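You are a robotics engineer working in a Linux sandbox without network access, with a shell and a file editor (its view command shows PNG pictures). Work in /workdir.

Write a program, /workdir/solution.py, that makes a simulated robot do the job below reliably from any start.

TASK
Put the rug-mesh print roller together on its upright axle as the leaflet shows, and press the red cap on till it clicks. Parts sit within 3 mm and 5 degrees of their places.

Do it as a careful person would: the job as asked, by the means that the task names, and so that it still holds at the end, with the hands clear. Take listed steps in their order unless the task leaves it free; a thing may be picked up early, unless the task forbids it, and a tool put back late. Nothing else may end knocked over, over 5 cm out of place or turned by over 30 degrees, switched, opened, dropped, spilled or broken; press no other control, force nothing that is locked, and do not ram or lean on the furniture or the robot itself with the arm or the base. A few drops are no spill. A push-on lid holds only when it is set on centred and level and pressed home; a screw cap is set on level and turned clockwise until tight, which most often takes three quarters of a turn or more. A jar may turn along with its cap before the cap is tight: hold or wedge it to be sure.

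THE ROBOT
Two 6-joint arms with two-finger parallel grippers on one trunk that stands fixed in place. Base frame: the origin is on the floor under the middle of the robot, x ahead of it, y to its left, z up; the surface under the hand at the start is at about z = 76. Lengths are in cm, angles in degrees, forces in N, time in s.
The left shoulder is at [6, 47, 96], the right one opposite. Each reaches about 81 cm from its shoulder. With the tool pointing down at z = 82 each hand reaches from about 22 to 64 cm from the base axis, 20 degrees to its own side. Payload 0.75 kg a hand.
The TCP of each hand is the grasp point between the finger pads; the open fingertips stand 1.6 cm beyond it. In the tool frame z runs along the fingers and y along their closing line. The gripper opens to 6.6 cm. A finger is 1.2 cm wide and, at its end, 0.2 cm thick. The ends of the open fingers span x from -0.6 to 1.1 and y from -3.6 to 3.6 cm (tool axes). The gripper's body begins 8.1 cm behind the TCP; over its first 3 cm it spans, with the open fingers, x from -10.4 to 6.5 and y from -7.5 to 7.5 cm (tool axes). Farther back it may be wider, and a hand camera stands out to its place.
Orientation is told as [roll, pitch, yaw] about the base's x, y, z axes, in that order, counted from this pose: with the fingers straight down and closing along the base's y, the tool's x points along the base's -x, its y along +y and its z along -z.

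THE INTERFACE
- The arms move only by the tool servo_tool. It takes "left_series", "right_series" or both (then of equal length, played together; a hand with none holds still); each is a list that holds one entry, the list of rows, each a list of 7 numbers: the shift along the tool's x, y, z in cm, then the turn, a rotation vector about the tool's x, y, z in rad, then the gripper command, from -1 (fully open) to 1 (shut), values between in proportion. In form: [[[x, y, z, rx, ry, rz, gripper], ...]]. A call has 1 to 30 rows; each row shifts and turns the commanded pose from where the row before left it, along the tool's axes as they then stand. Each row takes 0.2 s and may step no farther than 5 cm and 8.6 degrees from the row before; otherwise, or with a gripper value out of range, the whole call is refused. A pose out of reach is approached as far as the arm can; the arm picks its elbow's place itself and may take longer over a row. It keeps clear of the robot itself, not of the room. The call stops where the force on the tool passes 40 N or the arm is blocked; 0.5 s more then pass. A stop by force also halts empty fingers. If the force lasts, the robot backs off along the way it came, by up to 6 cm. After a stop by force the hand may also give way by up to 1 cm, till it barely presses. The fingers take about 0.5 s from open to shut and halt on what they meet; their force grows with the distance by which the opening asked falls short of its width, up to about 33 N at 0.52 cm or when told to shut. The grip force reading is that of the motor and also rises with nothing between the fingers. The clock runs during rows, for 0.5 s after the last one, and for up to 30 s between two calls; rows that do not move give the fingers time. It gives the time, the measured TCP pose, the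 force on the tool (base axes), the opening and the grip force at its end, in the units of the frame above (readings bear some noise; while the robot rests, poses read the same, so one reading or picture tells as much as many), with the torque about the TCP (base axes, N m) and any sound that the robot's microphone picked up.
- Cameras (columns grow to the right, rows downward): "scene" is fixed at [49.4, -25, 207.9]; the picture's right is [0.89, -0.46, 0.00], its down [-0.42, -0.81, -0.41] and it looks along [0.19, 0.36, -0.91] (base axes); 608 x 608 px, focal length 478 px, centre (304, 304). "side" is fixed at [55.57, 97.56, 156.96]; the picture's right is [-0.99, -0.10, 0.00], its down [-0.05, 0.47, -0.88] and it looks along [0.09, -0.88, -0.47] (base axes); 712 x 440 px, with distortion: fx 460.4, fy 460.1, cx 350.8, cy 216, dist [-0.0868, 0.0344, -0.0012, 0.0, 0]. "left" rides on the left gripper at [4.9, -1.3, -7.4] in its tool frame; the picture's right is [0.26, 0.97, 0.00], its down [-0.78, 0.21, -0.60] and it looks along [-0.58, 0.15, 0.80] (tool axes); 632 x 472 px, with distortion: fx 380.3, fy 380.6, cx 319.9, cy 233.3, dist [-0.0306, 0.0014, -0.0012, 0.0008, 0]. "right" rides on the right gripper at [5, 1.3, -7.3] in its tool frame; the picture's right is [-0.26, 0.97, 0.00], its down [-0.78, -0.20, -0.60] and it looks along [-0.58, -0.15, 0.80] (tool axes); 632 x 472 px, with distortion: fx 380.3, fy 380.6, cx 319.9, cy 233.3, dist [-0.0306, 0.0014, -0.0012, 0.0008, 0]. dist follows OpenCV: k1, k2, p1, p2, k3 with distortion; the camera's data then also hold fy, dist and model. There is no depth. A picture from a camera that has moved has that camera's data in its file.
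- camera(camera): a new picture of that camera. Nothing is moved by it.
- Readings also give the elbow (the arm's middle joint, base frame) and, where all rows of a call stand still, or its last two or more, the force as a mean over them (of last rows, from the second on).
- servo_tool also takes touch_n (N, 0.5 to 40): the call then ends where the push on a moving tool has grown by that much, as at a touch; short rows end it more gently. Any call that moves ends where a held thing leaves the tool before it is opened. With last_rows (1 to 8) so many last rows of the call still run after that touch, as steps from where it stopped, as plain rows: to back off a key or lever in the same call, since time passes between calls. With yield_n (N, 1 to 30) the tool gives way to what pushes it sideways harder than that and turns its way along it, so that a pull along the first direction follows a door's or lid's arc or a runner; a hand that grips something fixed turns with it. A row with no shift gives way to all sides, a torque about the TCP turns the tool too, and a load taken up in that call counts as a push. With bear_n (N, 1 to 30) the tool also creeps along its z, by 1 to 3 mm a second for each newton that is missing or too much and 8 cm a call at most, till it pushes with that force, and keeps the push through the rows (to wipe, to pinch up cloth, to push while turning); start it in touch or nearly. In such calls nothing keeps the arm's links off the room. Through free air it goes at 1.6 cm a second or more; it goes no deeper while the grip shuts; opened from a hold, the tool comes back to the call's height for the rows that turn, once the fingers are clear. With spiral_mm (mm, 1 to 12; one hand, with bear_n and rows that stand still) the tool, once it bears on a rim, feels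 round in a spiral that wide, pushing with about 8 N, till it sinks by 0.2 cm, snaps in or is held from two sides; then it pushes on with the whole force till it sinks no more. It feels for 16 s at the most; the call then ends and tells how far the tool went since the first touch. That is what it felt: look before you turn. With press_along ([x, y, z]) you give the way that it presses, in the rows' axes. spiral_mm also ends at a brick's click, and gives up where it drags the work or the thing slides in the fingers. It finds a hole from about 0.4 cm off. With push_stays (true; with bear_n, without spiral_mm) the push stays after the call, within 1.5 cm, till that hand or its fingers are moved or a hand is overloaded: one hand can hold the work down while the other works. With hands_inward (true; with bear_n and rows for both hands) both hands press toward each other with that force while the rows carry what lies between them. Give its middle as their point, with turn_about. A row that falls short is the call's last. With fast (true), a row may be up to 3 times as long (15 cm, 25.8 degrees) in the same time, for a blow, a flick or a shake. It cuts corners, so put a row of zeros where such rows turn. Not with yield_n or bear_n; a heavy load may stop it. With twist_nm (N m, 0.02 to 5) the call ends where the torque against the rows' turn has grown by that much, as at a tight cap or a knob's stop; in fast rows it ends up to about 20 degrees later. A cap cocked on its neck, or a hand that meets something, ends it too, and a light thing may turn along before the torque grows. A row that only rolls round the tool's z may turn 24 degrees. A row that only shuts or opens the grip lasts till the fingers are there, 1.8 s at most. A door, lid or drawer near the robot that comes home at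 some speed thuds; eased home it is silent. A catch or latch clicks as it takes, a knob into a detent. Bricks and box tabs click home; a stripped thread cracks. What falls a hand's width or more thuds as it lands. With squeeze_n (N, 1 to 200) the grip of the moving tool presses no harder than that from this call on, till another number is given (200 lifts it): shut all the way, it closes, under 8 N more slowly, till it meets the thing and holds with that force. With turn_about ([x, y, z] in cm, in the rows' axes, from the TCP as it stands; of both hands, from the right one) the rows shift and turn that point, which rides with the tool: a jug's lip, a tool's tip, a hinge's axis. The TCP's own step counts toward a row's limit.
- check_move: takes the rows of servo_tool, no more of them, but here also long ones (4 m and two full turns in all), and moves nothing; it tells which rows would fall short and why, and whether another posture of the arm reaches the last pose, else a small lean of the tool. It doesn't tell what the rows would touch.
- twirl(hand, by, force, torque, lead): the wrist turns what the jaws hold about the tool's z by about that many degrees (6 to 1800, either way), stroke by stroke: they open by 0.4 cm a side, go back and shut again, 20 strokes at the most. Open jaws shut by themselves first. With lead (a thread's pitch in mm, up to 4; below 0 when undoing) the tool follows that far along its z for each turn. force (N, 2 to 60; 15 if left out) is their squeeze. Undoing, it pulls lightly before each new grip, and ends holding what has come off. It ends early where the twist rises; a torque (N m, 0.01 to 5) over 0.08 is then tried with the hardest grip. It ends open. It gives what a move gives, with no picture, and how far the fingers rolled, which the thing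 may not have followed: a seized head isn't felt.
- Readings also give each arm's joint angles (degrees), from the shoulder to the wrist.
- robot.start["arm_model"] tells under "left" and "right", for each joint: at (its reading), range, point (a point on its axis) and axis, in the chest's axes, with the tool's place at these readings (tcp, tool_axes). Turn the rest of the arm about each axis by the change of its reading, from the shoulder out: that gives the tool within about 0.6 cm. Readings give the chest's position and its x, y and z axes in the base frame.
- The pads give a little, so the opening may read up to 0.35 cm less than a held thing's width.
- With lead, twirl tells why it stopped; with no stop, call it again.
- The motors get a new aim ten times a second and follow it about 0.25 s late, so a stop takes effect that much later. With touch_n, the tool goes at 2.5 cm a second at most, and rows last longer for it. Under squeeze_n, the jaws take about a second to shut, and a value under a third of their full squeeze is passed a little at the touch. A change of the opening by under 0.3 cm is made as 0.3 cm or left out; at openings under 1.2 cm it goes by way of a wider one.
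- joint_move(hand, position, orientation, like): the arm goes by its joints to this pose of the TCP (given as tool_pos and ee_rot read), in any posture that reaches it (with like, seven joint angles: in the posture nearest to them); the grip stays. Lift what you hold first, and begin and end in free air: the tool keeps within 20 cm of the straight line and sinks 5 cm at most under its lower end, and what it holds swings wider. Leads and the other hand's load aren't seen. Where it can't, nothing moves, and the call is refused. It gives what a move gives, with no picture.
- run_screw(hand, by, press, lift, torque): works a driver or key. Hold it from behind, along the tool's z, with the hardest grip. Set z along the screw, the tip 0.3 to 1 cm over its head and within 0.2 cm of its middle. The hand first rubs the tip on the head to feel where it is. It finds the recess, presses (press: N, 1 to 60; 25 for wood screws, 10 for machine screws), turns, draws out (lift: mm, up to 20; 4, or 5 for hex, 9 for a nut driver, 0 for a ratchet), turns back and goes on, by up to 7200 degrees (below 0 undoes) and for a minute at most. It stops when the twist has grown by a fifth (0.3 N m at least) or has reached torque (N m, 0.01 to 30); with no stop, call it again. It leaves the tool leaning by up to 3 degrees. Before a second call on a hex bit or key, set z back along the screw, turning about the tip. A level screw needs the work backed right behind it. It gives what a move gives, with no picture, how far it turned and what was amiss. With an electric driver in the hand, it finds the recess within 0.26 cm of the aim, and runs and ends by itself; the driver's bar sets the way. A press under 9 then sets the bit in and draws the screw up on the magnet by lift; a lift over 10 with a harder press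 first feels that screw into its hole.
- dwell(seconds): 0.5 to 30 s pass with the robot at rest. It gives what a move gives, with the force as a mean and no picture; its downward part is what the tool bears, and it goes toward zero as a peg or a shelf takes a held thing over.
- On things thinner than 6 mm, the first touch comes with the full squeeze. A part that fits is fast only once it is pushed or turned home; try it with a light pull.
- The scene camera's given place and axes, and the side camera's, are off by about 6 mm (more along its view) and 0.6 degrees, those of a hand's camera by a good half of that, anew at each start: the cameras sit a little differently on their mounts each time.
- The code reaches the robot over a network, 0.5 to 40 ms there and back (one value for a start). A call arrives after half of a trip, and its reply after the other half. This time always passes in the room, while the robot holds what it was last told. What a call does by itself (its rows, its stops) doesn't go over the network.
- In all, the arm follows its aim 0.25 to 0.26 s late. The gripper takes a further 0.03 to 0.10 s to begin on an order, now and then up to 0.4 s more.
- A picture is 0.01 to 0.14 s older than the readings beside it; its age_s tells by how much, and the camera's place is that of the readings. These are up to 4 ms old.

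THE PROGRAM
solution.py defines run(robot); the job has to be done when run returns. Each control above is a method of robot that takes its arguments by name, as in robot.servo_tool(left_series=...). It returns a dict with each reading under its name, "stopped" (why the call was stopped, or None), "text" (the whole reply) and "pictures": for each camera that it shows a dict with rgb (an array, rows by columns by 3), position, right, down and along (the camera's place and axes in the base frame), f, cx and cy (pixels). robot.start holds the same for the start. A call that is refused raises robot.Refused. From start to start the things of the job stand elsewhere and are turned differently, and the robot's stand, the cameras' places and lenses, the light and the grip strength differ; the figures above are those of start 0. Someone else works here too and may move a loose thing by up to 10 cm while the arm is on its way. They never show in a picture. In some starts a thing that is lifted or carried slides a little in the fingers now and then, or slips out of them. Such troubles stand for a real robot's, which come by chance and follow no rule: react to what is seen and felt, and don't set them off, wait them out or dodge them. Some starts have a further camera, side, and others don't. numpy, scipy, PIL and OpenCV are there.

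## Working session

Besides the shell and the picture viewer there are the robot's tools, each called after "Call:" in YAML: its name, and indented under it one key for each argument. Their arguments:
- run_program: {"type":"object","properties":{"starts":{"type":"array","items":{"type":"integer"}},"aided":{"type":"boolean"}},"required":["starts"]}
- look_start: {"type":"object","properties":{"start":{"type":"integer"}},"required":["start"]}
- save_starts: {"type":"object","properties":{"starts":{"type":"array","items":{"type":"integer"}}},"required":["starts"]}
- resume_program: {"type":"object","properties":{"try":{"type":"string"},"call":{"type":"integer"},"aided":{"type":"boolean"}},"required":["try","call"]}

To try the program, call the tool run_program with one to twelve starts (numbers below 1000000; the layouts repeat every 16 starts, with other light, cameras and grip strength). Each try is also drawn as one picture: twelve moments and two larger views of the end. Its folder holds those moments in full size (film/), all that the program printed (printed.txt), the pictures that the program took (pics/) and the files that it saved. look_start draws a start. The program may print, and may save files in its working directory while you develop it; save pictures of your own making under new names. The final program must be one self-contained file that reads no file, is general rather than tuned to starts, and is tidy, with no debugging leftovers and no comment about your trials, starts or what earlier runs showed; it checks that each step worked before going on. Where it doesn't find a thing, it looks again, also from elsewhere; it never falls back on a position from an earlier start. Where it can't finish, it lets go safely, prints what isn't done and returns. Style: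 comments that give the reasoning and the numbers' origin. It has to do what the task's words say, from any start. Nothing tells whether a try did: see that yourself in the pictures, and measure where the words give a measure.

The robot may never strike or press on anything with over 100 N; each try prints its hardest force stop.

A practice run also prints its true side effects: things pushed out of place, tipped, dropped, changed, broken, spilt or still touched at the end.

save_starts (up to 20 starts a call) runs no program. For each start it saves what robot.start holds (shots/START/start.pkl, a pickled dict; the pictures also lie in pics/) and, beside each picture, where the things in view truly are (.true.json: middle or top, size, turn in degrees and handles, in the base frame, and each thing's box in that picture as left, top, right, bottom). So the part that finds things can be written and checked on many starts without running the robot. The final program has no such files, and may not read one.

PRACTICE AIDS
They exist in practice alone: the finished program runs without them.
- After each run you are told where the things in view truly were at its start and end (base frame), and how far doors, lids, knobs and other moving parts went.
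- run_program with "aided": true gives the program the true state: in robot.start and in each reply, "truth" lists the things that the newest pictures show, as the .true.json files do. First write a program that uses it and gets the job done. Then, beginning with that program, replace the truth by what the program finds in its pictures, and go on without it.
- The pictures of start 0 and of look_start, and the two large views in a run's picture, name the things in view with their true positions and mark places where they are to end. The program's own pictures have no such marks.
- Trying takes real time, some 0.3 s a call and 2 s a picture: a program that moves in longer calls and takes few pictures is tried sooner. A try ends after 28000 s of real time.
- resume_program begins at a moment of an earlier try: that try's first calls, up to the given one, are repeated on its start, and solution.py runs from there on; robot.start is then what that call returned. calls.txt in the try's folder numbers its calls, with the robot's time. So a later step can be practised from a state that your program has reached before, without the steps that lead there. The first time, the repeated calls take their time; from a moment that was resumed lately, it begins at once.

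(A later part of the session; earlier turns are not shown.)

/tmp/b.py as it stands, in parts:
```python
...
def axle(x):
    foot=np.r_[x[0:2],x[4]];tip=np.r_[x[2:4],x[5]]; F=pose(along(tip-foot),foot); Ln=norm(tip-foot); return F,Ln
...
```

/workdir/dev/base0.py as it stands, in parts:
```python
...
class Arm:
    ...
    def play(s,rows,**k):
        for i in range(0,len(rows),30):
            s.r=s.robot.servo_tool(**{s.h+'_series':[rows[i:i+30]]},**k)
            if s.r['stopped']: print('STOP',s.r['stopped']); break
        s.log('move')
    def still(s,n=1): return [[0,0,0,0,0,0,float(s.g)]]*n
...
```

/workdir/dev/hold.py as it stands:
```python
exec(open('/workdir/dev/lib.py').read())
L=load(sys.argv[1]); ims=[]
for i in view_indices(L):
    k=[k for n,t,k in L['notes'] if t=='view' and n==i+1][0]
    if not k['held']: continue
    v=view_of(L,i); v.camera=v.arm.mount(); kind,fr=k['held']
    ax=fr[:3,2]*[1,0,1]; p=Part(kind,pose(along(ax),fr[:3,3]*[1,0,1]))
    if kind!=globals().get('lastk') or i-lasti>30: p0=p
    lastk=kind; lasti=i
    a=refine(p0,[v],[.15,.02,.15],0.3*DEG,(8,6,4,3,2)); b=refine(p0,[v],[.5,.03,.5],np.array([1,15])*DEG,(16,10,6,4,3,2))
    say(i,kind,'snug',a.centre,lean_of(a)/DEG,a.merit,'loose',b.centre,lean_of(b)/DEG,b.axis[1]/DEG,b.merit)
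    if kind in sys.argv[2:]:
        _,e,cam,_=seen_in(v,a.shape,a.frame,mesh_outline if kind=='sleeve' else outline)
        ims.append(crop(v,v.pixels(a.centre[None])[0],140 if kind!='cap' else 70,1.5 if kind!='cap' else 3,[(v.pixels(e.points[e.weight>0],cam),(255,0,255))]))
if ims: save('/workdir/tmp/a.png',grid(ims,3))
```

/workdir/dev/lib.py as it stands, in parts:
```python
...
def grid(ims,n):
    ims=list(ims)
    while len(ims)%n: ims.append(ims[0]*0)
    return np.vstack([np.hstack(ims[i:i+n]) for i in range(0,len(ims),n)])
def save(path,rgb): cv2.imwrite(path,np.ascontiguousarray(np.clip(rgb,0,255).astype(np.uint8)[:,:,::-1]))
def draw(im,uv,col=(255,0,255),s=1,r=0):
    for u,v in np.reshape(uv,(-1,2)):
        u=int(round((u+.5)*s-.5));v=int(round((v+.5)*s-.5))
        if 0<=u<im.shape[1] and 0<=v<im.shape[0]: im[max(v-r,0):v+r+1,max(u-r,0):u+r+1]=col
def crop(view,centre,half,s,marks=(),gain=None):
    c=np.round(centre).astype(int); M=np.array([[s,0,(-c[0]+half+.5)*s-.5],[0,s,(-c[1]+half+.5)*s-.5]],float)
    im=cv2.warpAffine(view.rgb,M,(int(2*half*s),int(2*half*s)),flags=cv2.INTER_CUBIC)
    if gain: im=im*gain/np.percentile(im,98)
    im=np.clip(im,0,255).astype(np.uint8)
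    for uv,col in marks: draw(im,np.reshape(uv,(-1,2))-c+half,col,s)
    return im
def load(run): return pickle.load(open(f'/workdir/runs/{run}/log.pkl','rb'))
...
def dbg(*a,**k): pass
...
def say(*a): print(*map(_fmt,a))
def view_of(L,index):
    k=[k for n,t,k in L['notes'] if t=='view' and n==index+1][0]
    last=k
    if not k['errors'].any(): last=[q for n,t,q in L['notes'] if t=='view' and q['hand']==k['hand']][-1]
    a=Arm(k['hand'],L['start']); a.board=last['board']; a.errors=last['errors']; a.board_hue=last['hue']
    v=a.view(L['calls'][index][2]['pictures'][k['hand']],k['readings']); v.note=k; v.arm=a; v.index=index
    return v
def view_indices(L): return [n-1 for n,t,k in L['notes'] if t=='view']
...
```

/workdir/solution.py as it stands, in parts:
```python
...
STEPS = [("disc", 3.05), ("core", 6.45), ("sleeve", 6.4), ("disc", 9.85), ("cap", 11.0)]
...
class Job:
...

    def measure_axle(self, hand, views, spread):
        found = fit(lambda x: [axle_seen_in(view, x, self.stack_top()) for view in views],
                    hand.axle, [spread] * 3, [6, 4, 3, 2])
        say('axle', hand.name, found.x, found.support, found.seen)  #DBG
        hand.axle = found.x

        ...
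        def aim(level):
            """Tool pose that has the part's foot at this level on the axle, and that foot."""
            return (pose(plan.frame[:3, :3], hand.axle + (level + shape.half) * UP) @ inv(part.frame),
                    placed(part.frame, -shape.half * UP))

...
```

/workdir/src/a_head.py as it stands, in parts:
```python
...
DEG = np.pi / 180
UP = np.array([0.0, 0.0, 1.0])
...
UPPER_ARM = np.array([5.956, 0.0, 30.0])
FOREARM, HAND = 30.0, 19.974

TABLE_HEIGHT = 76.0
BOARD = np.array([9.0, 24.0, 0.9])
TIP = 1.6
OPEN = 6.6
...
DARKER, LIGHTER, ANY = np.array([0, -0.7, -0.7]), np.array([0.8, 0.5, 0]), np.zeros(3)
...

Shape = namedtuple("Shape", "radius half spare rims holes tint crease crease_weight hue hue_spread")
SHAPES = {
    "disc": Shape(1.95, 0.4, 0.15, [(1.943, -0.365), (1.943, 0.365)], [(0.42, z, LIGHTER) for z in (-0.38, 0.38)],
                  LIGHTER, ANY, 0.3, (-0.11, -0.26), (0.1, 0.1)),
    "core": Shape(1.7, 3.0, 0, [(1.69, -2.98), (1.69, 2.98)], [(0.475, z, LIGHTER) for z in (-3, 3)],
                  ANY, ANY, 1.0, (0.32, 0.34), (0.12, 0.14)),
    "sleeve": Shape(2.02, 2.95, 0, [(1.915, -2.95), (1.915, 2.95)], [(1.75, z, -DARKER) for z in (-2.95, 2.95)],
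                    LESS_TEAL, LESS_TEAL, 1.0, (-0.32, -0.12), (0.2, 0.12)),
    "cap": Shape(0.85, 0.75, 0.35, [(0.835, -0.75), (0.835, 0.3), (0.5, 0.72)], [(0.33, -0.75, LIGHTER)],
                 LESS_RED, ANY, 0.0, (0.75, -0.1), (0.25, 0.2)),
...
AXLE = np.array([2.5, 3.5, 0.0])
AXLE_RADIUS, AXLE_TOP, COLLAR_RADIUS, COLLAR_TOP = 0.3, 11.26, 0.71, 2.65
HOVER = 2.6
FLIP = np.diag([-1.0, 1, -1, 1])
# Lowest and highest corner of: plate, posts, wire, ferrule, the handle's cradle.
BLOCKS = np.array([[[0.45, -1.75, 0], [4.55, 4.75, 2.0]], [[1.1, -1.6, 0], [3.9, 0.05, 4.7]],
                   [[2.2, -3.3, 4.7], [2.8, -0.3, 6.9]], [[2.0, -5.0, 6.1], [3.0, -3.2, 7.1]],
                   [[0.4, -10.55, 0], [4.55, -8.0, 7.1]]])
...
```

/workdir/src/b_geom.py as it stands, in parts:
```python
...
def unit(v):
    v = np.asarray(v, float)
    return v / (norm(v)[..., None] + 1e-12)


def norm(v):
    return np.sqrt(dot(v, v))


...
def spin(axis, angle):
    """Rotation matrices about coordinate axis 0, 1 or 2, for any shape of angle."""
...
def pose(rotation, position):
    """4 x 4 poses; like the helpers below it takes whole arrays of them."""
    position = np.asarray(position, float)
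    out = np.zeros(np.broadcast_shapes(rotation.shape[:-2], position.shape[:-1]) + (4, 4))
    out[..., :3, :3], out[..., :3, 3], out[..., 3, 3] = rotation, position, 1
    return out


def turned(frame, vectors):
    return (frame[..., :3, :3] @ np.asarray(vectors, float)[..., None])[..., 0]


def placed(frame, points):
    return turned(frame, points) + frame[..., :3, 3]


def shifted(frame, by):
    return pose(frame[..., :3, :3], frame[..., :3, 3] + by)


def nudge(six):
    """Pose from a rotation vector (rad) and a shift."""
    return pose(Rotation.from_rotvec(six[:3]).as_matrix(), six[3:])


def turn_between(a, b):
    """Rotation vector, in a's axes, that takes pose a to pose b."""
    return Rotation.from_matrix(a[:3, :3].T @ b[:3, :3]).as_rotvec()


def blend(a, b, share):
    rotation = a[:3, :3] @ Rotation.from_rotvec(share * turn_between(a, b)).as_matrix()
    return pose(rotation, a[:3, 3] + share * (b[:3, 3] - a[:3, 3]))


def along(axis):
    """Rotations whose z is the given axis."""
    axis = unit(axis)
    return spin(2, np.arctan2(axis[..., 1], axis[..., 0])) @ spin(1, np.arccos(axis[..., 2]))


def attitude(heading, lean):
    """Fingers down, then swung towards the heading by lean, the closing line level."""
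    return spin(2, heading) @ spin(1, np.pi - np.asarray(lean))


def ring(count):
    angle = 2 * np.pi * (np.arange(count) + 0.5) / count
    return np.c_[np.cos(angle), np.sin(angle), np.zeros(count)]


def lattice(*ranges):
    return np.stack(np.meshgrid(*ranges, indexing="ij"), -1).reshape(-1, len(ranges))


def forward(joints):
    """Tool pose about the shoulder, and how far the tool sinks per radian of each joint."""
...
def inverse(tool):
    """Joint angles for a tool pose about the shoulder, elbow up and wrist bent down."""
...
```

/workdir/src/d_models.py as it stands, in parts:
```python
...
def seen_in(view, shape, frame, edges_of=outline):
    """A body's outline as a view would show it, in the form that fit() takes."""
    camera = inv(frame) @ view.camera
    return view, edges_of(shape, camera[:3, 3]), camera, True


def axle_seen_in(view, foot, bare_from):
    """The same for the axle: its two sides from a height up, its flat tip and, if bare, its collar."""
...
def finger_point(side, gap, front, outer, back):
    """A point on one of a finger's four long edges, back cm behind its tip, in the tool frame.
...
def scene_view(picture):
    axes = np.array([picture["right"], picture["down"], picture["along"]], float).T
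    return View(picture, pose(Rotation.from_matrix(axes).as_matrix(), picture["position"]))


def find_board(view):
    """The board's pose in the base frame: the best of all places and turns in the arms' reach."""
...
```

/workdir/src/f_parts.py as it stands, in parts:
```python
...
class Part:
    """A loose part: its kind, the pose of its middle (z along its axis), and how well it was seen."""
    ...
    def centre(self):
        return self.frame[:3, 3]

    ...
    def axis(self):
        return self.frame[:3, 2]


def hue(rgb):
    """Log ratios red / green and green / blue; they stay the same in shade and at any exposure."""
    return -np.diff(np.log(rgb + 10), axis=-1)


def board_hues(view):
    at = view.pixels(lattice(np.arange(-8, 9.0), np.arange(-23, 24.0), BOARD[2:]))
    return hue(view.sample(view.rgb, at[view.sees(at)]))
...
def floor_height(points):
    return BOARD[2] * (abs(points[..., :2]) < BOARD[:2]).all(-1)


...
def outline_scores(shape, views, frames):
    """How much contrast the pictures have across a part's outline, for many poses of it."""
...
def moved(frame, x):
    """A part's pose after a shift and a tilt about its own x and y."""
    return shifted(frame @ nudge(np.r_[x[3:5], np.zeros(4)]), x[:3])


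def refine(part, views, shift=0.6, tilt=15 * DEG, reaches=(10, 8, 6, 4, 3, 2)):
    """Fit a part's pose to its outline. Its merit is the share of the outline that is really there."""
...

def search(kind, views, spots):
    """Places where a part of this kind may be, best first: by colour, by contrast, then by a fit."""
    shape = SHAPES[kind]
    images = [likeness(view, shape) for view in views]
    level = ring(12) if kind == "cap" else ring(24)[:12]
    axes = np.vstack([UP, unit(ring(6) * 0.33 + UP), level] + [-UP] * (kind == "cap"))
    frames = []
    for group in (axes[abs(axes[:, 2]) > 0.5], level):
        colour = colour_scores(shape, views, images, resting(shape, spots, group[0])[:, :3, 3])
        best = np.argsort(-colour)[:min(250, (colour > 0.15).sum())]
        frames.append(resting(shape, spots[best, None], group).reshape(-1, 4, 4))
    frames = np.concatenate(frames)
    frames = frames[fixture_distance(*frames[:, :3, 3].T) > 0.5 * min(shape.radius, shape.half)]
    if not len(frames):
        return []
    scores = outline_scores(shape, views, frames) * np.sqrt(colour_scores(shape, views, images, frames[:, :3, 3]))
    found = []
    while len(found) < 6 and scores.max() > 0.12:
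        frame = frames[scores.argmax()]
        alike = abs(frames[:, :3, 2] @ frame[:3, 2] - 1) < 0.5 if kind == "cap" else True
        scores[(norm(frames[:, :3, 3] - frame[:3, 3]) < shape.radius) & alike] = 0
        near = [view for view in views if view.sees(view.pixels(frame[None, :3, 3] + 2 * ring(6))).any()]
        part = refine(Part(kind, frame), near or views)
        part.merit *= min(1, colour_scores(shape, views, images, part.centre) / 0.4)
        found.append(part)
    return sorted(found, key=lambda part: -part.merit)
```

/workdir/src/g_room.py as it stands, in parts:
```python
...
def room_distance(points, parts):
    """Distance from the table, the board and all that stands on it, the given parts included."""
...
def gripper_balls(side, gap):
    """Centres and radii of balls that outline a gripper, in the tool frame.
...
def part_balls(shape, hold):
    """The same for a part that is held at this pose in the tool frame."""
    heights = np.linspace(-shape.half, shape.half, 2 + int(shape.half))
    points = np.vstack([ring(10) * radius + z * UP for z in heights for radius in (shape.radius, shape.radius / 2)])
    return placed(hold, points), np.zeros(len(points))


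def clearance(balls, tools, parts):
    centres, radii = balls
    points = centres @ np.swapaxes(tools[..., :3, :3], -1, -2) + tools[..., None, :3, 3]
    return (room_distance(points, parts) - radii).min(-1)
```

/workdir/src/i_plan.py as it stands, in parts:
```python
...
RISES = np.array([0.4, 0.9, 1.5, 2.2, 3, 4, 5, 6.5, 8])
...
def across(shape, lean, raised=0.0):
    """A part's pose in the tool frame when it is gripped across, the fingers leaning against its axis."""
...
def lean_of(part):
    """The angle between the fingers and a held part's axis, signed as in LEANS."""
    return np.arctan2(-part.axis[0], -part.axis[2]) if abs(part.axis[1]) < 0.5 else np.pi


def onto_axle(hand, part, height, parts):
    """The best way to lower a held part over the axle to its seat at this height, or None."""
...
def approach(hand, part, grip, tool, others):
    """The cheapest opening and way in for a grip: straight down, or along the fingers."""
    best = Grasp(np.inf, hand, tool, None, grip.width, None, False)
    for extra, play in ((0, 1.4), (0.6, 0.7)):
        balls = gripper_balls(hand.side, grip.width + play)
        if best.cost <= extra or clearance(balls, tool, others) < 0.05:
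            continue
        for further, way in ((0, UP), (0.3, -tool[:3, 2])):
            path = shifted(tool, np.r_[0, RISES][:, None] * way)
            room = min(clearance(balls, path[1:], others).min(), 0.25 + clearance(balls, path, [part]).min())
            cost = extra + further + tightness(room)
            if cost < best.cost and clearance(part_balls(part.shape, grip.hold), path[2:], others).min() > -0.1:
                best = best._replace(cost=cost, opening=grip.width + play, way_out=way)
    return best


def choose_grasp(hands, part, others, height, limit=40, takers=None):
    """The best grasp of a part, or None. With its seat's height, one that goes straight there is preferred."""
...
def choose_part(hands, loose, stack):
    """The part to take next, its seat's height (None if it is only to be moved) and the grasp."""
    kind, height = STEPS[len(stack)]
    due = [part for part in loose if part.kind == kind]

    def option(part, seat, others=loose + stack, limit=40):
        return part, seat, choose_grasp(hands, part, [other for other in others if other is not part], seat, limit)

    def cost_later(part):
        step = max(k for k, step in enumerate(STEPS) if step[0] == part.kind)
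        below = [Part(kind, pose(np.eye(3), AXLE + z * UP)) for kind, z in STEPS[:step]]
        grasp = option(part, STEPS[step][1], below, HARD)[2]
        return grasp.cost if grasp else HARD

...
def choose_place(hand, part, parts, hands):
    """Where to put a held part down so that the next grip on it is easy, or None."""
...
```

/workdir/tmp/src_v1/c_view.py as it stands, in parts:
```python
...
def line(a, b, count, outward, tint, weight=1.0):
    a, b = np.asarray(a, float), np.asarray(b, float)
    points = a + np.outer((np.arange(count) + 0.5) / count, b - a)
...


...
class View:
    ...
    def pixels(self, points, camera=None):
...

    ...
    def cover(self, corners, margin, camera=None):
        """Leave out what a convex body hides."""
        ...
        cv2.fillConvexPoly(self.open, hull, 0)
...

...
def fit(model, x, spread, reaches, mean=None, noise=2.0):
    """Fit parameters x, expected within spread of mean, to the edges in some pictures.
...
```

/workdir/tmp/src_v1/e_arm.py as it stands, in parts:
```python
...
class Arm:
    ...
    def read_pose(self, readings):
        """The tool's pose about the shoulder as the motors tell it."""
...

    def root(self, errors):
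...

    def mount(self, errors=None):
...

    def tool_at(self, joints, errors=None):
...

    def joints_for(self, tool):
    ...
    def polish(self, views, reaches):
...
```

View /workdir/tmp/a.png

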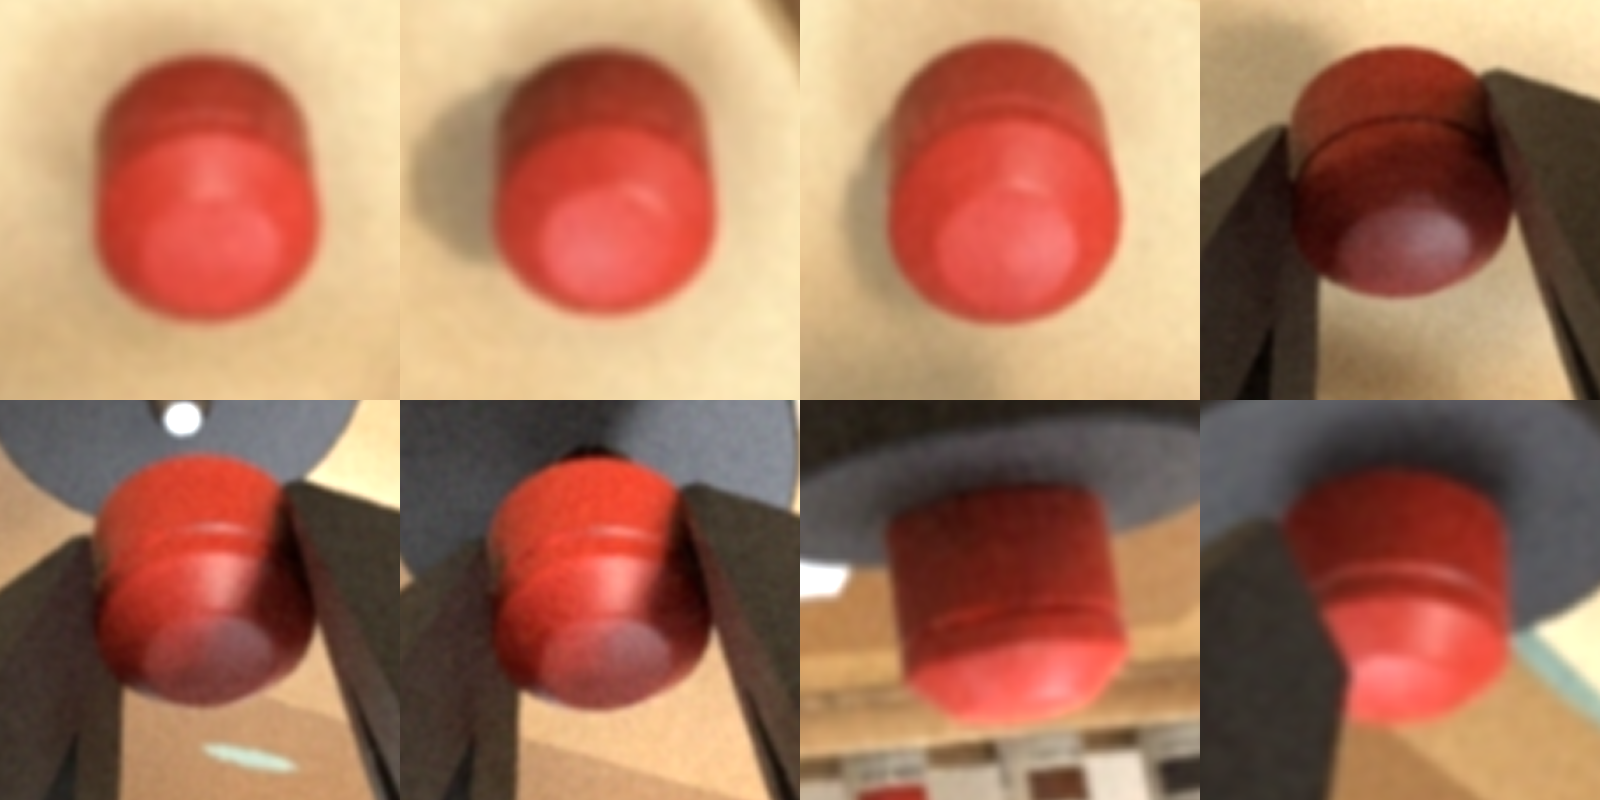

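```bash
cd /workdir && python - <<'E'
exec(open('/workdir/dev/lib.py').read())
L=load('007_start3'); ims=[]
base=SHAPES['cap']
def shp(x): return base._replace(rims=[(x[0],-0.75),(x[1],x[2]),(x[3],x[4])])
Vb=[view_of(L,i) for i in (304,307,314)]; Va=[view_of(L,i) for i in (351,355)]
Vh=[view_of(L,i) for i in (323,326,337)]
for v in Vh: v.camera=v.arm.mount()
Fb=pose(np.eye(3),[-7.45,-14.75,1.65]); Fa=pose(np.eye(3),[2.93,3.6,11.1])
l=14.6*DEG; Fh=pose(along([-np.sin(l),0,-np.cos(l)]),[-0.07,0,1.14])
def model(x):
    s=shp(x)
    return [seen_in(v,s,shifted(Fb,x[5+3*k:8+3*k])) for k,v in enumerate(Vb)]+[seen_in(v,s,moved(Fa,x[14:19])) for v in Va]+[seen_in(v,s,shifted(Fh,x[19:22])) for v in Vh]
x0=np.r_[.835,.835,.3,.5,.72,np.zeros(17)]
f=fit(model,x0,np.r_[[.1]*5,[.1,.1,.03]*3,.2,.2,.2,.1,.1,.1,.02,.05],[8,6,4,3,3,2,2])
print(f.x,f.support)
for (v,e,cam,_),m in zip(model(f.x),f.matches):
    c=v.pixels(np.zeros((1,3)),cam)[0]; h=int(600/norm(cam[:3,3]))
    im=crop(v,c,h,400/(2*h),gain=250); s=400/(2*h); c=np.round(c)
    for uv,col in ((v.pixels(e.points[e.weight>0],cam),(255,255,0)),(m.pixels[m.weight>0.3],(0,255,255))): draw(im,uv-c+h,col,s,1)
    ims.append(cv2.resize(im,(400,400)))
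save('/workdir/tmp/a.png',grid(ims,4))
E
```

```text
[ 0.831  0.845  0.342  0.482  0.68   0.065  0.012  0.004  0.028  0.012  0.002  0.026  0.028  0.005  0.06   0.032  0.056  0.001  0.008  0.008 -0.007  0.001] [0.993 0.993 0.977 0.905 0.879 0.965 0.953 0.848]
```

View /workdir/tmp/a.png

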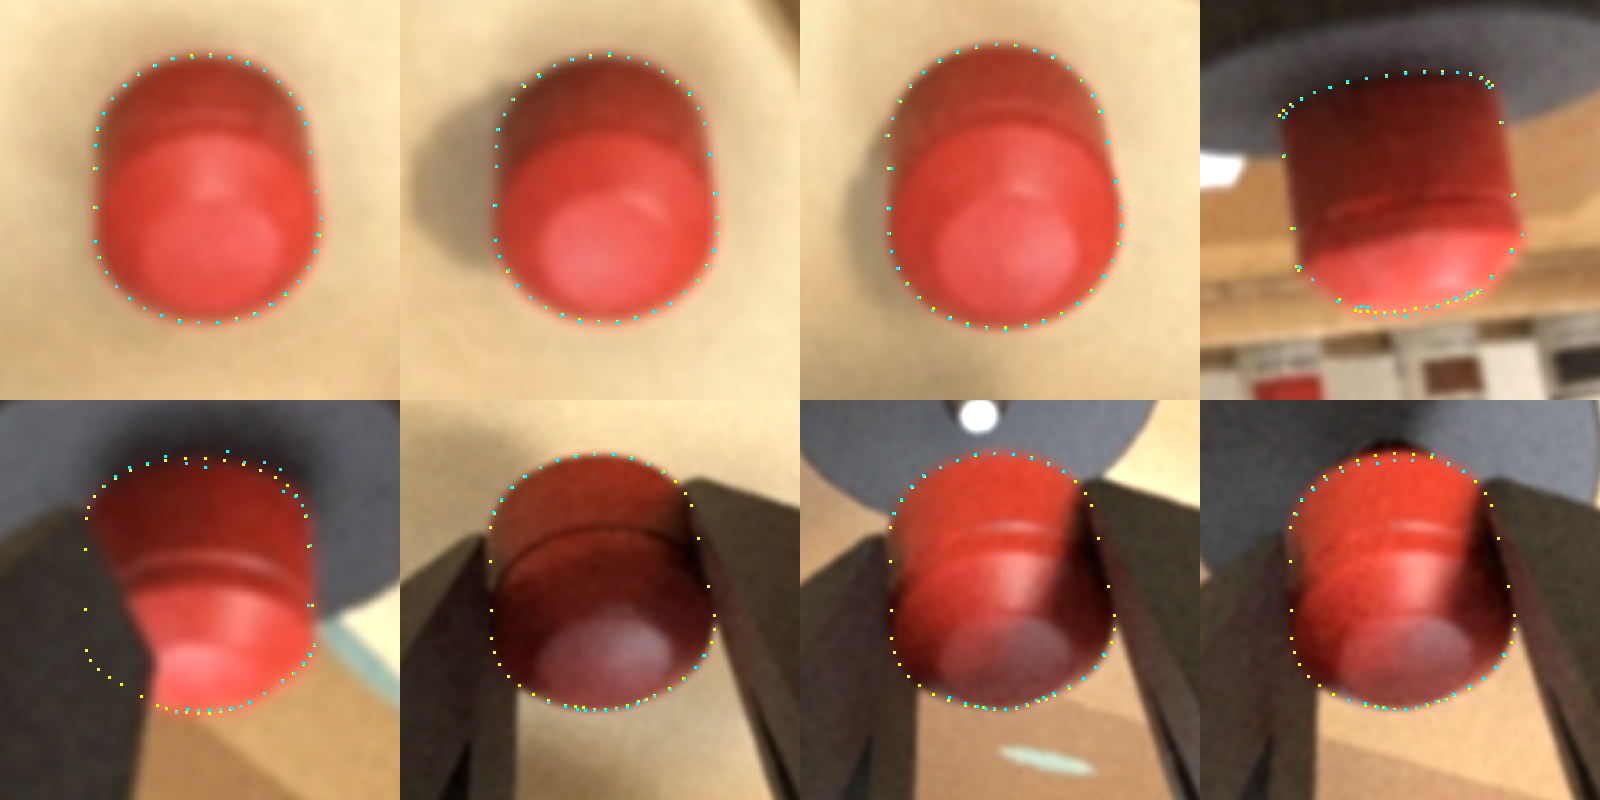

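```bash
cd /workdir && python - <<'E'
s=open('/workdir/src/a_head.py').read()
s=s.replace("Shape(0.85, 0.75, 0.35, [(0.835, -0.75), (0.835, 0.3), (0.5, 0.72)], [(0.33, -0.75, LIGHTER)],","Shape(0.85, 0.7, 0.3, [(0.832, -0.7), (0.845, 0.39), (0.48, 0.725)], [(0.33, -0.7, LIGHTER)],")
open('/workdir/src/a_head.py','w').write(s)
s=open('/workdir/src/f_parts.py').read()
s=s.replace('''    """A part's pose after a shift and a tilt about its own x and y."""
    return shifted(frame @ nudge(np.r_[x[3:5], np.zeros(4)]), x[:3])''','''    """A part's pose after a shift along its own axes and a tilt about its x and y."""
    return frame @ nudge(np.r_[x[3:5], 0, x[:3]])''')
open('/workdir/src/f_parts.py','w').write(s)
E
python dev/hold.py 007_start3 | grep cap; cat tmp/r1.txt | grep -c .; grep NONE tmp/r1.txt | cut -c1-250
```

```text
323 cap snug [-0.02 -0.00 1.12] 14.62 0.72 loose [-0.03 -0.01 1.13] 14.89 0.03 0.72
326 cap snug [-0.03 -0.00 1.16] 14.62 0.70 loose [-0.04 -0.01 1.19] 16.09 -0.00 0.71
337 cap snug [0.03 -0.00 1.08] 14.62 0.59 loose [0.08 0.00 1.05] 8.87 -0.02 0.58
343 cap snug [-0.06 -0.00 1.20] 14.62 0.58 loose [0.10 0.01 0.97] 16.45 -0.02 0.69
345 cap snug [0.09 0.00 0.94] 14.62 0.58 loose [0.17 0.01 0.81] 16.92 -0.04 0.69
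18
```

```bash
cd /workdir && cat > src/h_hand.py <<'E'


# ---------------------------------------------------------------- moving an arm

class Trouble(Exception):
    """A step did not work; the job looks round and tries again."""


class Hand(Arm):
    """An arm that moves to true poses. A joint rests short of its aim by its sag and its friction,
    so each aim is set ahead by both; what the model misses is learned on the way as an offset."""

    # For each joint a constant and a share of its lever (cm), from comparing aims with readings.
    SAG = np.array([[0, 1.13, -0.5, 0, 0, 0], [0, -0.031, 0.02, 0, -0.03, 0]]) * DEG
    FRICTION = np.array([[0.2, -0.19, 0.27, 0.1, 0.05, 0.27], [0, 0.0175, 0, 0, 0, 0]]) * DEG
    # N cm for each radian, from pressing the fingers on the table.
    STIFFNESS = np.array([430, 430, 430, 140, 140, 140]) / DEG

    def __init__(self, robot, name):
        super().__init__(name, robot.start)
        self.robot, self.readings = robot, robot.start
        self.aim = self.read_pose(robot.start)
        self.offset = np.zeros(6)
        self.opening = OPEN
        self.held = None
        self.clicked = False
        self.axle = AXLE.copy()

    @property
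    def joints(self):
        return inverse(self.read_pose(self.readings))

    @property
    def tool(self):
        return self.tool_at(self.joints)

    @property
    def gap(self):
        return self.readings[self.name + "_finger_gap"]

    def balls(self, gap=None):
        """The outline of the gripper with what it holds."""
        found = [gripper_balls(self.side, round(self.gap if gap is None else gap, 1))]
        if self.held:
            found.append(part_balls(self.held.shape, self.held.frame))
        return [np.concatenate(field) for field in zip(*found)]

    def strain(self, tools):
        """How awkward these poses are for the arm; infinite within some degrees of its limits."""
        q = np.moveaxis(self.joints_for(tools), -1, 0) / DEG
        cost = ((np.maximum(75 - q[2], 0) / 22) ** 2 + (q[3] / 40) ** 2
                + (np.maximum(35 - q[4], 0) / 15) ** 2 + (q[5] / 100) ** 2)
        possible = ((q[1] < 66) & (q[2] > 38) & (q[2] < 150) & (abs(q[3]) < 100)
                    & (q[4] > 14) & (q[4] < 121) & (abs(q[5]) < 165))
        return np.where(possible, cost, np.inf)

    def slack(self, joints):
        """By how much the aims lead these joints at the middle of their friction, and that friction."""
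        levers = forward(joints)[1]
        return (self.offset + self.SAG[0] + self.SAG[1] * levers,
                np.maximum(self.FRICTION[0] + self.FRICTION[1] * levers, 0.05 * DEG))

    def call(self, control, **arguments):
        try:
            reply = getattr(self.robot, control)(**arguments)
        except self.robot.Refused as refusal:
            raise Trouble("%s was refused: %s" % (control, refusal))
        self.clicked |= any(sound in str(reply.get("heard")) for sound in ("snap", "click"))
        if control != "camera":
            self.readings = reply
            dbg('aim', hand=self.name, aim=inverse(self.aim), joints=self.joints, offset=self.offset.copy(), held=bool(self.held))  #DBG
        if reply["stopped"]:
            # A stop takes the commanded pose back to where the tool is.
            self.aim = self.read_pose(self.readings)
            raise Trouble("the %s arm %s" % (self.name, reply["stopped"]))
        return reply

    def resync(self):
        """Rows only shift the commanded pose, which no reading tells; a joint move sets it to a known one."""
        self.offset[:] = 0
        self.aim = forward(self.joints + self.slack(self.joints)[0])[0]
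        angles = Rotation.from_matrix(self.aim[:3, :3] @ spin(1, np.pi)).as_euler("xyz", degrees=True)
        self.call("joint_move", hand=self.name, position=(self.aim[:3, 3] + self.shoulder).tolist(),
                  orientation=angles.tolist(), like=self.readings[self.name + "_joint angles"])

    def send(self, aims, rest=1, **options):
        """Play aims for the tool's pose as rows, followed by rows that stand still."""
        rows, grip = [], 1 - 2 * self.opening / OPEN
        for goal in aims:
            # Beyond its reach the arm would cut the command short, and self.aim would be wrong.
            wrist = placed(goal, -HAND * UP)
            start, goal = self.aim, shifted(goal, min(REACH - norm(wrist), 0) * unit(wrist))
            count = int(max(norm((goal - start)[:3, 3]) / 4.8, norm(turn_between(start, goal)) / (8.3 * DEG))) + 1
            for k in range(count):
                after = blend(start, goal, (k + 1) / count)
                rows.append([*(inv(self.aim) @ after)[:3, 3], *turn_between(self.aim, after).round(9), grip])
                self.aim = after
        rows = np.array(rows + [[0] * 6 + [grip]] * rest, float).tolist()
        for first in range(0, len(rows), 30):
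            self.call("servo_tool", **{self.name + "_series": [rows[first:first + 30]]}, **options)

    def learn(self, before):
        """Correct the offsets by how the joints have followed their aims since they stood at before."""
        joints = self.joints
        sag, friction = self.slack(joints)
        lead, went = inverse(self.aim) - joints - sag, joints - before
        stuck = abs(went) < 0.1 * DEG
        expected = np.where(stuck, np.clip(lead, -friction, friction), np.sign(went) * friction)
        gain = np.where(stuck, 1, [0.6, 0.6, 0.6, 1, 1, 1])
        self.offset = np.clip(self.offset + gain * (lead - expected), -2.5 * DEG, 2.5 * DEG)

    def follow(self, tools):
        """Go through these poses."""
        path = self.joints_for(tools)
        sag, friction = self.slack(path)
        leads = [np.clip((inverse(self.aim) - self.joints - sag[0]) / friction[0], -1, 1)]
        for move in np.diff(np.vstack([self.joints, path]), axis=0):
            leads.append(np.clip(leads[-1] + move / (0.05 * DEG), -1, 1))
        self.send(forward(path + sag + friction * leads[1:])[0])
        if norm((self.tool - tools[-1])[:3, 3]) > 3:
            raise Trouble("the %s arm did not get where it was sent" % self.name)
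        self.learn(self.joints)

    def step(self, goal, point, learn=True):
        """One move that takes a point in the tool frame towards goal; returns what is then missing.

        Rows that turn make the wrist stray by some tenths of a degree, so the aim is only
        shifted, by the least that gets there when each joint sticks within its friction.
        """
        before = self.joints
        sag, friction = self.slack(before)
        shift = turned(self.board, goal - placed(self.tool, point))
        for size in (0.3, 0.1, 0.03, 0.01):
            shifts = shift + size * lattice(*[np.arange(-4, 5)] * 3)
            aims = inverse(shifted(self.aim, shifts)) - sag
            missing = goal - placed(self.tool_at(np.clip(before, aims - friction, aims + friction)), point)
            shift = shifts[(norm(missing * [1, 1, 0.5]) ** 2 + 0.002 * norm(shifts) ** 2).argmin()]
        self.send([shifted(self.aim, shift)])
        if learn:
            self.learn(before)
        dbg('step', missing=goal - placed(self.tool, point), goal=goal, shift=shift, learn=learn)  #DBG
        return goal - placed(self.tool, point)

    def home_in(self, goal, point, tolerance, tries=4):
        """Correct till the point is within tolerance sideways; its height matters less."""
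        for _ in range(tries):
            if norm((goal - placed(self.tool, point)) * [1, 1, 0.4]) > tolerance:
                self.step(goal, point)

    def glide(self, goal, point, stride, learn=True):
        """Take the point straight to goal in short strides; False if something is in the way.

        Half a centimetre of lag is more than friction makes, and means a push of some 5 N.
        """
        way = goal - placed(self.tool, point)
        count = int(norm(way) / stride) + 1
        aside = way * [1, 1, 0] if norm(way[:2]) < 0.4 else 0
        for k in range(count):
            if self.step(goal + ((k + 1) / count - 1) * (way - aside), point, learn) @ unit(way) > 0.5 and k > 0:
                return False
        return True

    def press(self, tool, force):
        """Hold a pose, with each aim ahead by what its joint gives when the tool bears down."""
        joints = self.joints_for(tool)
        self.send([forward(joints + self.slack(joints)[0] + force * forward(joints)[1] / self.STIFFNESS)[0]], rest=2)

    def route(self, start, goal, stride):
        """Poses from start to goal: by the joints, but with the height changing evenly."""
        ends = self.joints_for(np.array([start, goal]))
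        count = int(max(norm((goal - start)[:3, 3]), 22 * abs(ends[1] - ends[0]).max()) / stride) + 1
        tools = self.tool_at(np.linspace(*ends, count + 1))
        tools[:, 2, 3] = np.linspace(start[2, 3], goal[2, 3], count + 1)
        return tools[1:]

    def slide(self, goal):
        """Go to a pose along a straight line."""
        start = self.tool
        shares = np.linspace(0, 1, int(norm((goal - start)[:3, 3]) / 1.5) + 2)[1:]
        self.follow(np.array([blend(start, goal, share) for share in shares]))

    def travel(self, goal, parts):
        """Go up, across and down to a pose, no higher than it takes to clear everything."""
        start, balls = self.tool, self.balls()
        ends = np.array([start, goal])
        lowest = (placed(ends[:, None], balls[0])[..., 2] - balls[1]).min(1)
        enough = min(1.5, clearance(balls, ends, parts).min() - 0.15)
        # A part that was moved unseen stands 7 cm high at most; short ways need not mind that.
        short = norm((goal - start)[:2, 3]) < 3 and norm(turn_between(start, goal)) < 15 * DEG
        best = None
        for level in ([0] if short else []) + list(np.arange(8.5, 18, 1.5)):
            tops = shifted(ends, np.maximum(level - lowest, 0)[:, None] * UP)
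            legs = [(a, b) for a, b in zip([start, *tops], [*tops, goal]) if abs(a - b).max() > 1e-6]
            room = min([clearance(balls, self.route(*leg, 1.2), parts).min() for leg in legs] + [9])
            if best is None or (room > best[0] + 0.1 and (self.joints_for(tops)[:, 2] > 25 * DEG).all()):
                best = room, legs
            if best[0] >= enough:
                break
        if best[0] < min(enough, 0.1):
            raise Trouble("no free way for the %s hand" % self.name)
        if best[1]:
            # Each leg ends with a row that stands still, so that the corners aren't cut.
            legs = [self.route(*leg, 2.5 if self.held else 3.5) for leg in best[1]]
            self.follow(np.concatenate([tools for leg in legs for tools in (leg, leg[-1:])][:-1]))

    def retreat(self, level, parts):
        """Bring the fingertips up to a level: straight up, or backwards where that has more room."""
        tool = self.tool
        rise = level - placed(tool, TIP * UP)[2]
        if rise > 0:
            ways = np.array([UP, tool[:3, 2] / min(tool[2, 2], -0.5)]) * rise
            room = clearance(self.balls(), shifted(tool, ways[:, None] * np.linspace(0.15, 1, 10)[:, None]), parts)
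            self.slide(shifted(tool, ways[int(room[1].min() > room[0].min() + 0.1 and room[0].min() < 0.15)]))

    def park(self, parts):
        """Rest the hand at its own side, out of the other's way and out of the scene camera's sight."""
        rest = pose(attitude(-self.side * 25 * DEG, 0), [26, self.side * 38, TABLE_HEIGHT + 27])
        goal = inv(self.board) @ rest
        if norm((goal - self.tool)[:3, 3]) > 5:
            self.travel(goal, parts)

    def set_fingers(self, opening, rest=3, **options):
        self.opening = min(opening, OPEN)
        self.send([], rest, **options)

    def picture(self):
        view = self.view(self.call("camera", camera=self.name)["pictures"][self.name], self.readings)
        dbg('view', view=view, hand=self)  #DBG
        return view

    def heading_to(self, point):
        offset = point - self.root(self.errors)[:3, 3]
        return np.arctan2(offset[1], offset[0])

    def viewpoint(self, point, distance, heading, lean, parts, margin=1.5):
        """The free pose nearest to the wish that shows a point between the fingertips, or None."""
        changes = lattice(np.arange(-60, 61, 12.0), np.arange(-20, 31, 10.0), [0, -3, 4])
        sight = placed(self.mount(), unit([0, -0.2, 1]) * (distance + changes[:, 2:]))
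        rotations = attitude(heading + changes[:, 0] * DEG, lean + changes[:, 1] * DEG)
        tools = pose(rotations, point - turned(rotations, sight))
        eyes = (tools @ self.mount())[:, :3, 3]
        rays = point + np.linspace(2.5, 10, 11)[:, None] * unit(eyes - point)[:, None]
        hidden = room_distance(rays, [part for part in parts if norm((part.centre - point)[:2]) > 1]).min(1) < 0.3
        cost = ((changes / [20, 14, 3]) ** 2).sum(1) + 0.3 * self.strain(tools) + 6 * hidden
        cost[clearance(self.balls(OPEN), tools, parts) < margin] = np.inf
        return tools[cost.argmin()] if cost.min() < np.inf else None

    def look(self, point, distance, turn, lean, parts, margin=1.5):
        """A list with the view of a point, or an empty one if the hand cannot get there.

        turn is counted from the line between shoulder and point; it and lean are in degrees.
        """
        tool = self.viewpoint(point, distance, self.heading_to(point) + turn * DEG, lean * DEG, parts, margin)
        if tool is None:
            return []
        if self.opening < OPEN:
            self.retreat(AXLE_TOP + 1.5, parts)
            self.set_fingers(OPEN)
        self.travel(tool, parts)
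        self.send([])
        return [self.picture()]
E
cat > src/j_job.py <<'E'


# ---------------------------------------------------------------- the job

# Where a part may lie: the board and the free table round it, every half centimetre.
SPOTS = lattice(np.arange(-17, 24, 0.5), np.arange(-36, 36, 0.5), [0])
# Views of the board for calibration: x, y (towards the arm's side), turn, lean and distance.
OVERVIEWS = [(0, 16, 41, -5, 33), (0, 12, 0, -15, 29), (0, 10, -49, 5, 34), (0, 6, -6, 5, 38), (-2, 0, 49, 20, 33)]
# Further places to look at, those that the fixture hides first.
NOOKS = [(9, -6), (9, 6), (-6, -6), (-6, 8), (10, -20), (10, 20), (-9, -22), (-9, 22), (18, 0), (2, -31), (2, 31)]
# Aims for a part that does not slip on at once, in units of its play.
RETRIES = np.vstack([np.zeros((3, 3)), ring(4), 1.8 * ring(6)])


def on_axle(part):
    return norm((part.centre - AXLE)[:2]) < 0.9 and part.axis[2] ** 2 > 0.8


class Job:
    def __init__(self, robot):
        self.robot = robot
        self.hands = [Hand(robot, name) for name in ("left", "right")]
        self.loose, self.stack = [], []
        self.redone = 0
        for hand in self.hands:
            # Till the board is seen, the arms move high above the middle of their reach.
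            hand.board = pose(np.eye(3), [42, 0, TABLE_HEIGHT])

    def parts(self, but=None):
        return [part for part in self.loose + self.stack if part is not but]

    def stack_top(self):
        return max([COLLAR_TOP] + [part.centre[2] + part.shape.half for part in self.stack])

    def use(self, hand):
        for other in self.hands:
            if other is not hand:
                other.park(self.parts())

    # ------------------------------------------------------------ looking

    def overviews(self, hand, shift):
        self.use(hand)
        side = np.sign(hand.root(hand.errors)[1, 3])
        return [view for x, y, turn, lean, distance in OVERVIEWS
                for view in hand.look(np.array([x, y * side, BOARD[2]]), distance,
                                      hand.side * turn + shift, lean, self.parts(), 4)]

    def board_views(self):
        """Views in the base frame: the scene camera's, and should that not do, the hands'."""
        self.use(None)
        yield scene_view(self.robot.camera(camera="scene")["pictures"]["scene"])
        for hand in self.hands:
            for view in self.overviews(hand, 0):
                view.camera = hand.board @ view.camera
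                yield view

    def locate_board(self):
        for view in self.board_views():
            board, support = find_board(view)
            say('board', board[:3, 3], support)  #DBG
            if support > 0.5:
                for hand in self.hands:
                    hand.board = board
                return
        raise Trouble("the board was not found")

    def calibrate(self, hand, shift):
        """Calibrate an arm on the board and find the axle with it; returns the views."""
        views = self.overviews(hand, shift)
        found = hand.calibrate(views)
        say('cal', hand.name, found.support)  #DBG
        if found.support[0] < 0.6 or (found.support[1:] > 0.6).sum() < 3:
            hand.errors[:] = 0
            raise Trouble("the %s camera did not make out the board" % hand.name)
        close = [view for turn, lean, distance in [(-25, 15, 21), (25, 15, 21), (0, 22, 17)]
                 for view in hand.look(AXLE + 8 * UP, distance, turn, lean, self.parts())]
        found = hand.polish(views + close, [8, 5, 3, 2])
        say('cal', hand.name, found.support)  #DBG
        hand.axle = AXLE.copy()
        self.measure_axle(hand, close, 0.3)
        return views + close

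    def measure_axle(self, hand, views, spread):
        """Each arm keeps the axle's place as it sees it, so what is left of its error drops out."""
        if views:
            found = fit(lambda x: [axle_seen_in(view, x, self.stack_top()) for view in views],
                        hand.axle, [spread, spread, 0.05], [9, 6, 4, 3, 2])
            support = (found.support * found.seen).sum() / (found.seen.sum() + 1e-6)
            say('axle', hand.name, found.x, found.support, found.seen)  #DBG
            if found.seen.sum() > 25 and support < 0.25:
                raise Trouble("the axle is not where it was")
            if support > 0.4:
                hand.axle = found.x

    def missing(self):
        """The kinds of the parts that are still needed and whose places are not known."""
        kinds = [kind for kind, _ in STEPS[len(self.stack):]]
        for part in self.loose:
            kinds.remove(part.kind)
        return kinds

    def candidates(self, kind, views, but=None):
        """Parts of a kind in these views that are not known yet. The one that is due may be on the axle."""
        due, height = STEPS[len(self.stack)]
        found = search(kind, views, SPOTS, np.arange(height, AXLE_TOP + 1, 0.4) if kind == due else [])
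        return [part for part in found if part.merit > 0.42 and not self.clashes(part, but)]

    def clashes(self, part, but=None):
        return any(norm(part.centre - other.centre) < 1.6 and (other.kind == part.kind or not on_axle(part))
                   for other in self.parts(but))

    def take_stock(self, views):
        found = [part for kind in set(self.missing()) for part in self.candidates(kind, views)]
        for part in sorted(found, key=lambda part: -part.merit):
            if part.kind in self.missing() and not self.clashes(part):
                self.loose.append(part)
        say('stock', *[(p.kind, p.centre, p.axis, p.merit) for p in self.loose])  #DBG

    def survey(self, attempt):
        """Find everything anew; a later attempt looks from other sides."""
        self.locate_board()
        views = [view for hand in self.hands for view in self.calibrate(hand, (0, 12, -12)[attempt % 3])]
        self.loose = []
        self.take_stock(views)
        for x, y in NOOKS:
            if self.missing():
                point = np.array([x, y, BOARD[2] + 1])
                hand = self.nearest_hand(point)
                self.use(hand)
                self.take_stock([view for turn in (-35, 35) for view in hand.look(point, 26, turn, 0, self.parts())])

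    def nearest_hand(self, point):
        return min(self.hands, key=lambda hand: norm(point - hand.root(hand.errors)[:3, 3]))

    def inspect(self, hand, part):
        """Measure a part from two sides, close by; False if it has turned up somewhere else."""
        self.use(hand)
        lean = 20 if on_axle(part) else 8
        views = [view for turn in (-30, 30) for view in hand.look(part.centre, 19, turn, lean, self.parts())]
        if not views:
            raise Trouble("the %s hand cannot see the %s" % (hand.name, part.kind))
        if on_axle(part):
            self.measure_axle(hand, views, 0.15) if part.kind != "cap" else None
        # The rims under a part on the axle can mimic a tilt, so the known one is kept unless another fits better.
        kept = refine(part, views, 0.4, 0.5 * DEG)
        found = [kept, refine(part, views, reaches=(20, 14, 10, 6, 4, 3, 2))] + self.candidates(part.kind, views, part)
        bonus = 0.08 if on_axle(part) else -0.01
        seen = max(found, key=lambda seen: seen.merit + bonus * (seen is kept) - 0.02 * norm(seen.centre - part.centre))
        say('inspect', hand.name, part.kind, seen.centre, seen.axis, [f.merit for f in found])  #DBG
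        if seen.merit < 0.42:
            raise Trouble("the %s is not where it was" % part.kind)
        near = norm(seen.centre - part.centre) < 2
        part.frame = seen.frame
        return near

    def check_hold(self, hand):
        """Measure how the part sits in the fingers; returns the view, with the part left out."""
        view, part = hand.picture(), hand.held
        near = copy(view)
        near.camera = hand.mount()
        # The pads fix the part along their closing line; it can only slide on them and turn about that line.
        free = [0.5, 0.03, 0.5], np.array([1, 15]) * DEG
        kept = refine(part, [near], [0.12, 0.02, 0.03], 0.3 * DEG)
        found = [refine(part, [near], *free, (16, 10, 6, 4, 3, 2))]
        if max(kept.merit, found[0].merit) < 0.55:
            found += [refine(guess, [near], *free) for guess in slid_poses(part, near)]
        # The cap is too small for its distance to show well, so only a clear slide counts.
        bonus = 0.15 if part.kind == "cap" else -0.02
        seen = max(found + [kept], key=lambda seen: seen.merit + bonus * (seen is kept))
        say('hold', part.kind, seen.centre, 'moved', seen.centre - part.centre, lean_of(seen) / DEG, seen.axis[1] / DEG, kept.merit, [f.merit for f in found], hand.gap)  #DBG
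        if seen.merit < 0.3 or hand.gap < 0.4:
            raise Trouble("the %s is not in the hand as it should be" % part.kind)
        part.frame = seen.frame
        view.cover(part_balls(part.shape, part.frame)[0], 8, hand.mount())
        return view

    # ------------------------------------------------------------ handling

    def pick(self, grasp, part):
        hand, tips = grasp.hand, TIP * UP
        hand.set_fingers(grasp.opening)
        hand.travel(shifted(grasp.tool, RISES[-1] * grasp.way_out), self.parts())
        above = shifted(grasp.tool, (2.5 + part.shape.half) * grasp.way_out)
        hand.slide(above)
        hand.home_in(placed(above, tips), tips, 0.2, 2)
        # A last look from the grip's own posture, which also shows if the part was moved meanwhile.
        seen = refine(part, [hand.picture()], 0.15, 1 * DEG)
        say('pregrasp', seen.centre - part.centre, seen.merit)  #DBG
        if seen.merit < 0.35:
            raise Trouble("the %s is not where it was" % part.kind)
        goal = placed(grasp.tool, tips) + seen.centre - part.centre
        part.frame = seen.frame
        if not hand.glide(goal + 0.6 * grasp.way_out, tips, 1.2):
            raise Trouble("something is in the way of the fingers")
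        hand.glide(goal, tips, 0.35)
        hand.home_in(goal, tips, 0.1, 2)
        say('at grip', goal - placed(hand.tool, tips), turn_between(grasp.tool, hand.tool) / DEG)  #DBG
        hand.set_fingers(0, 8, squeeze_n=part.shape.squeeze)
        say('gap', hand.gap, hand.readings[hand.name + '_grip_force'])  #DBG
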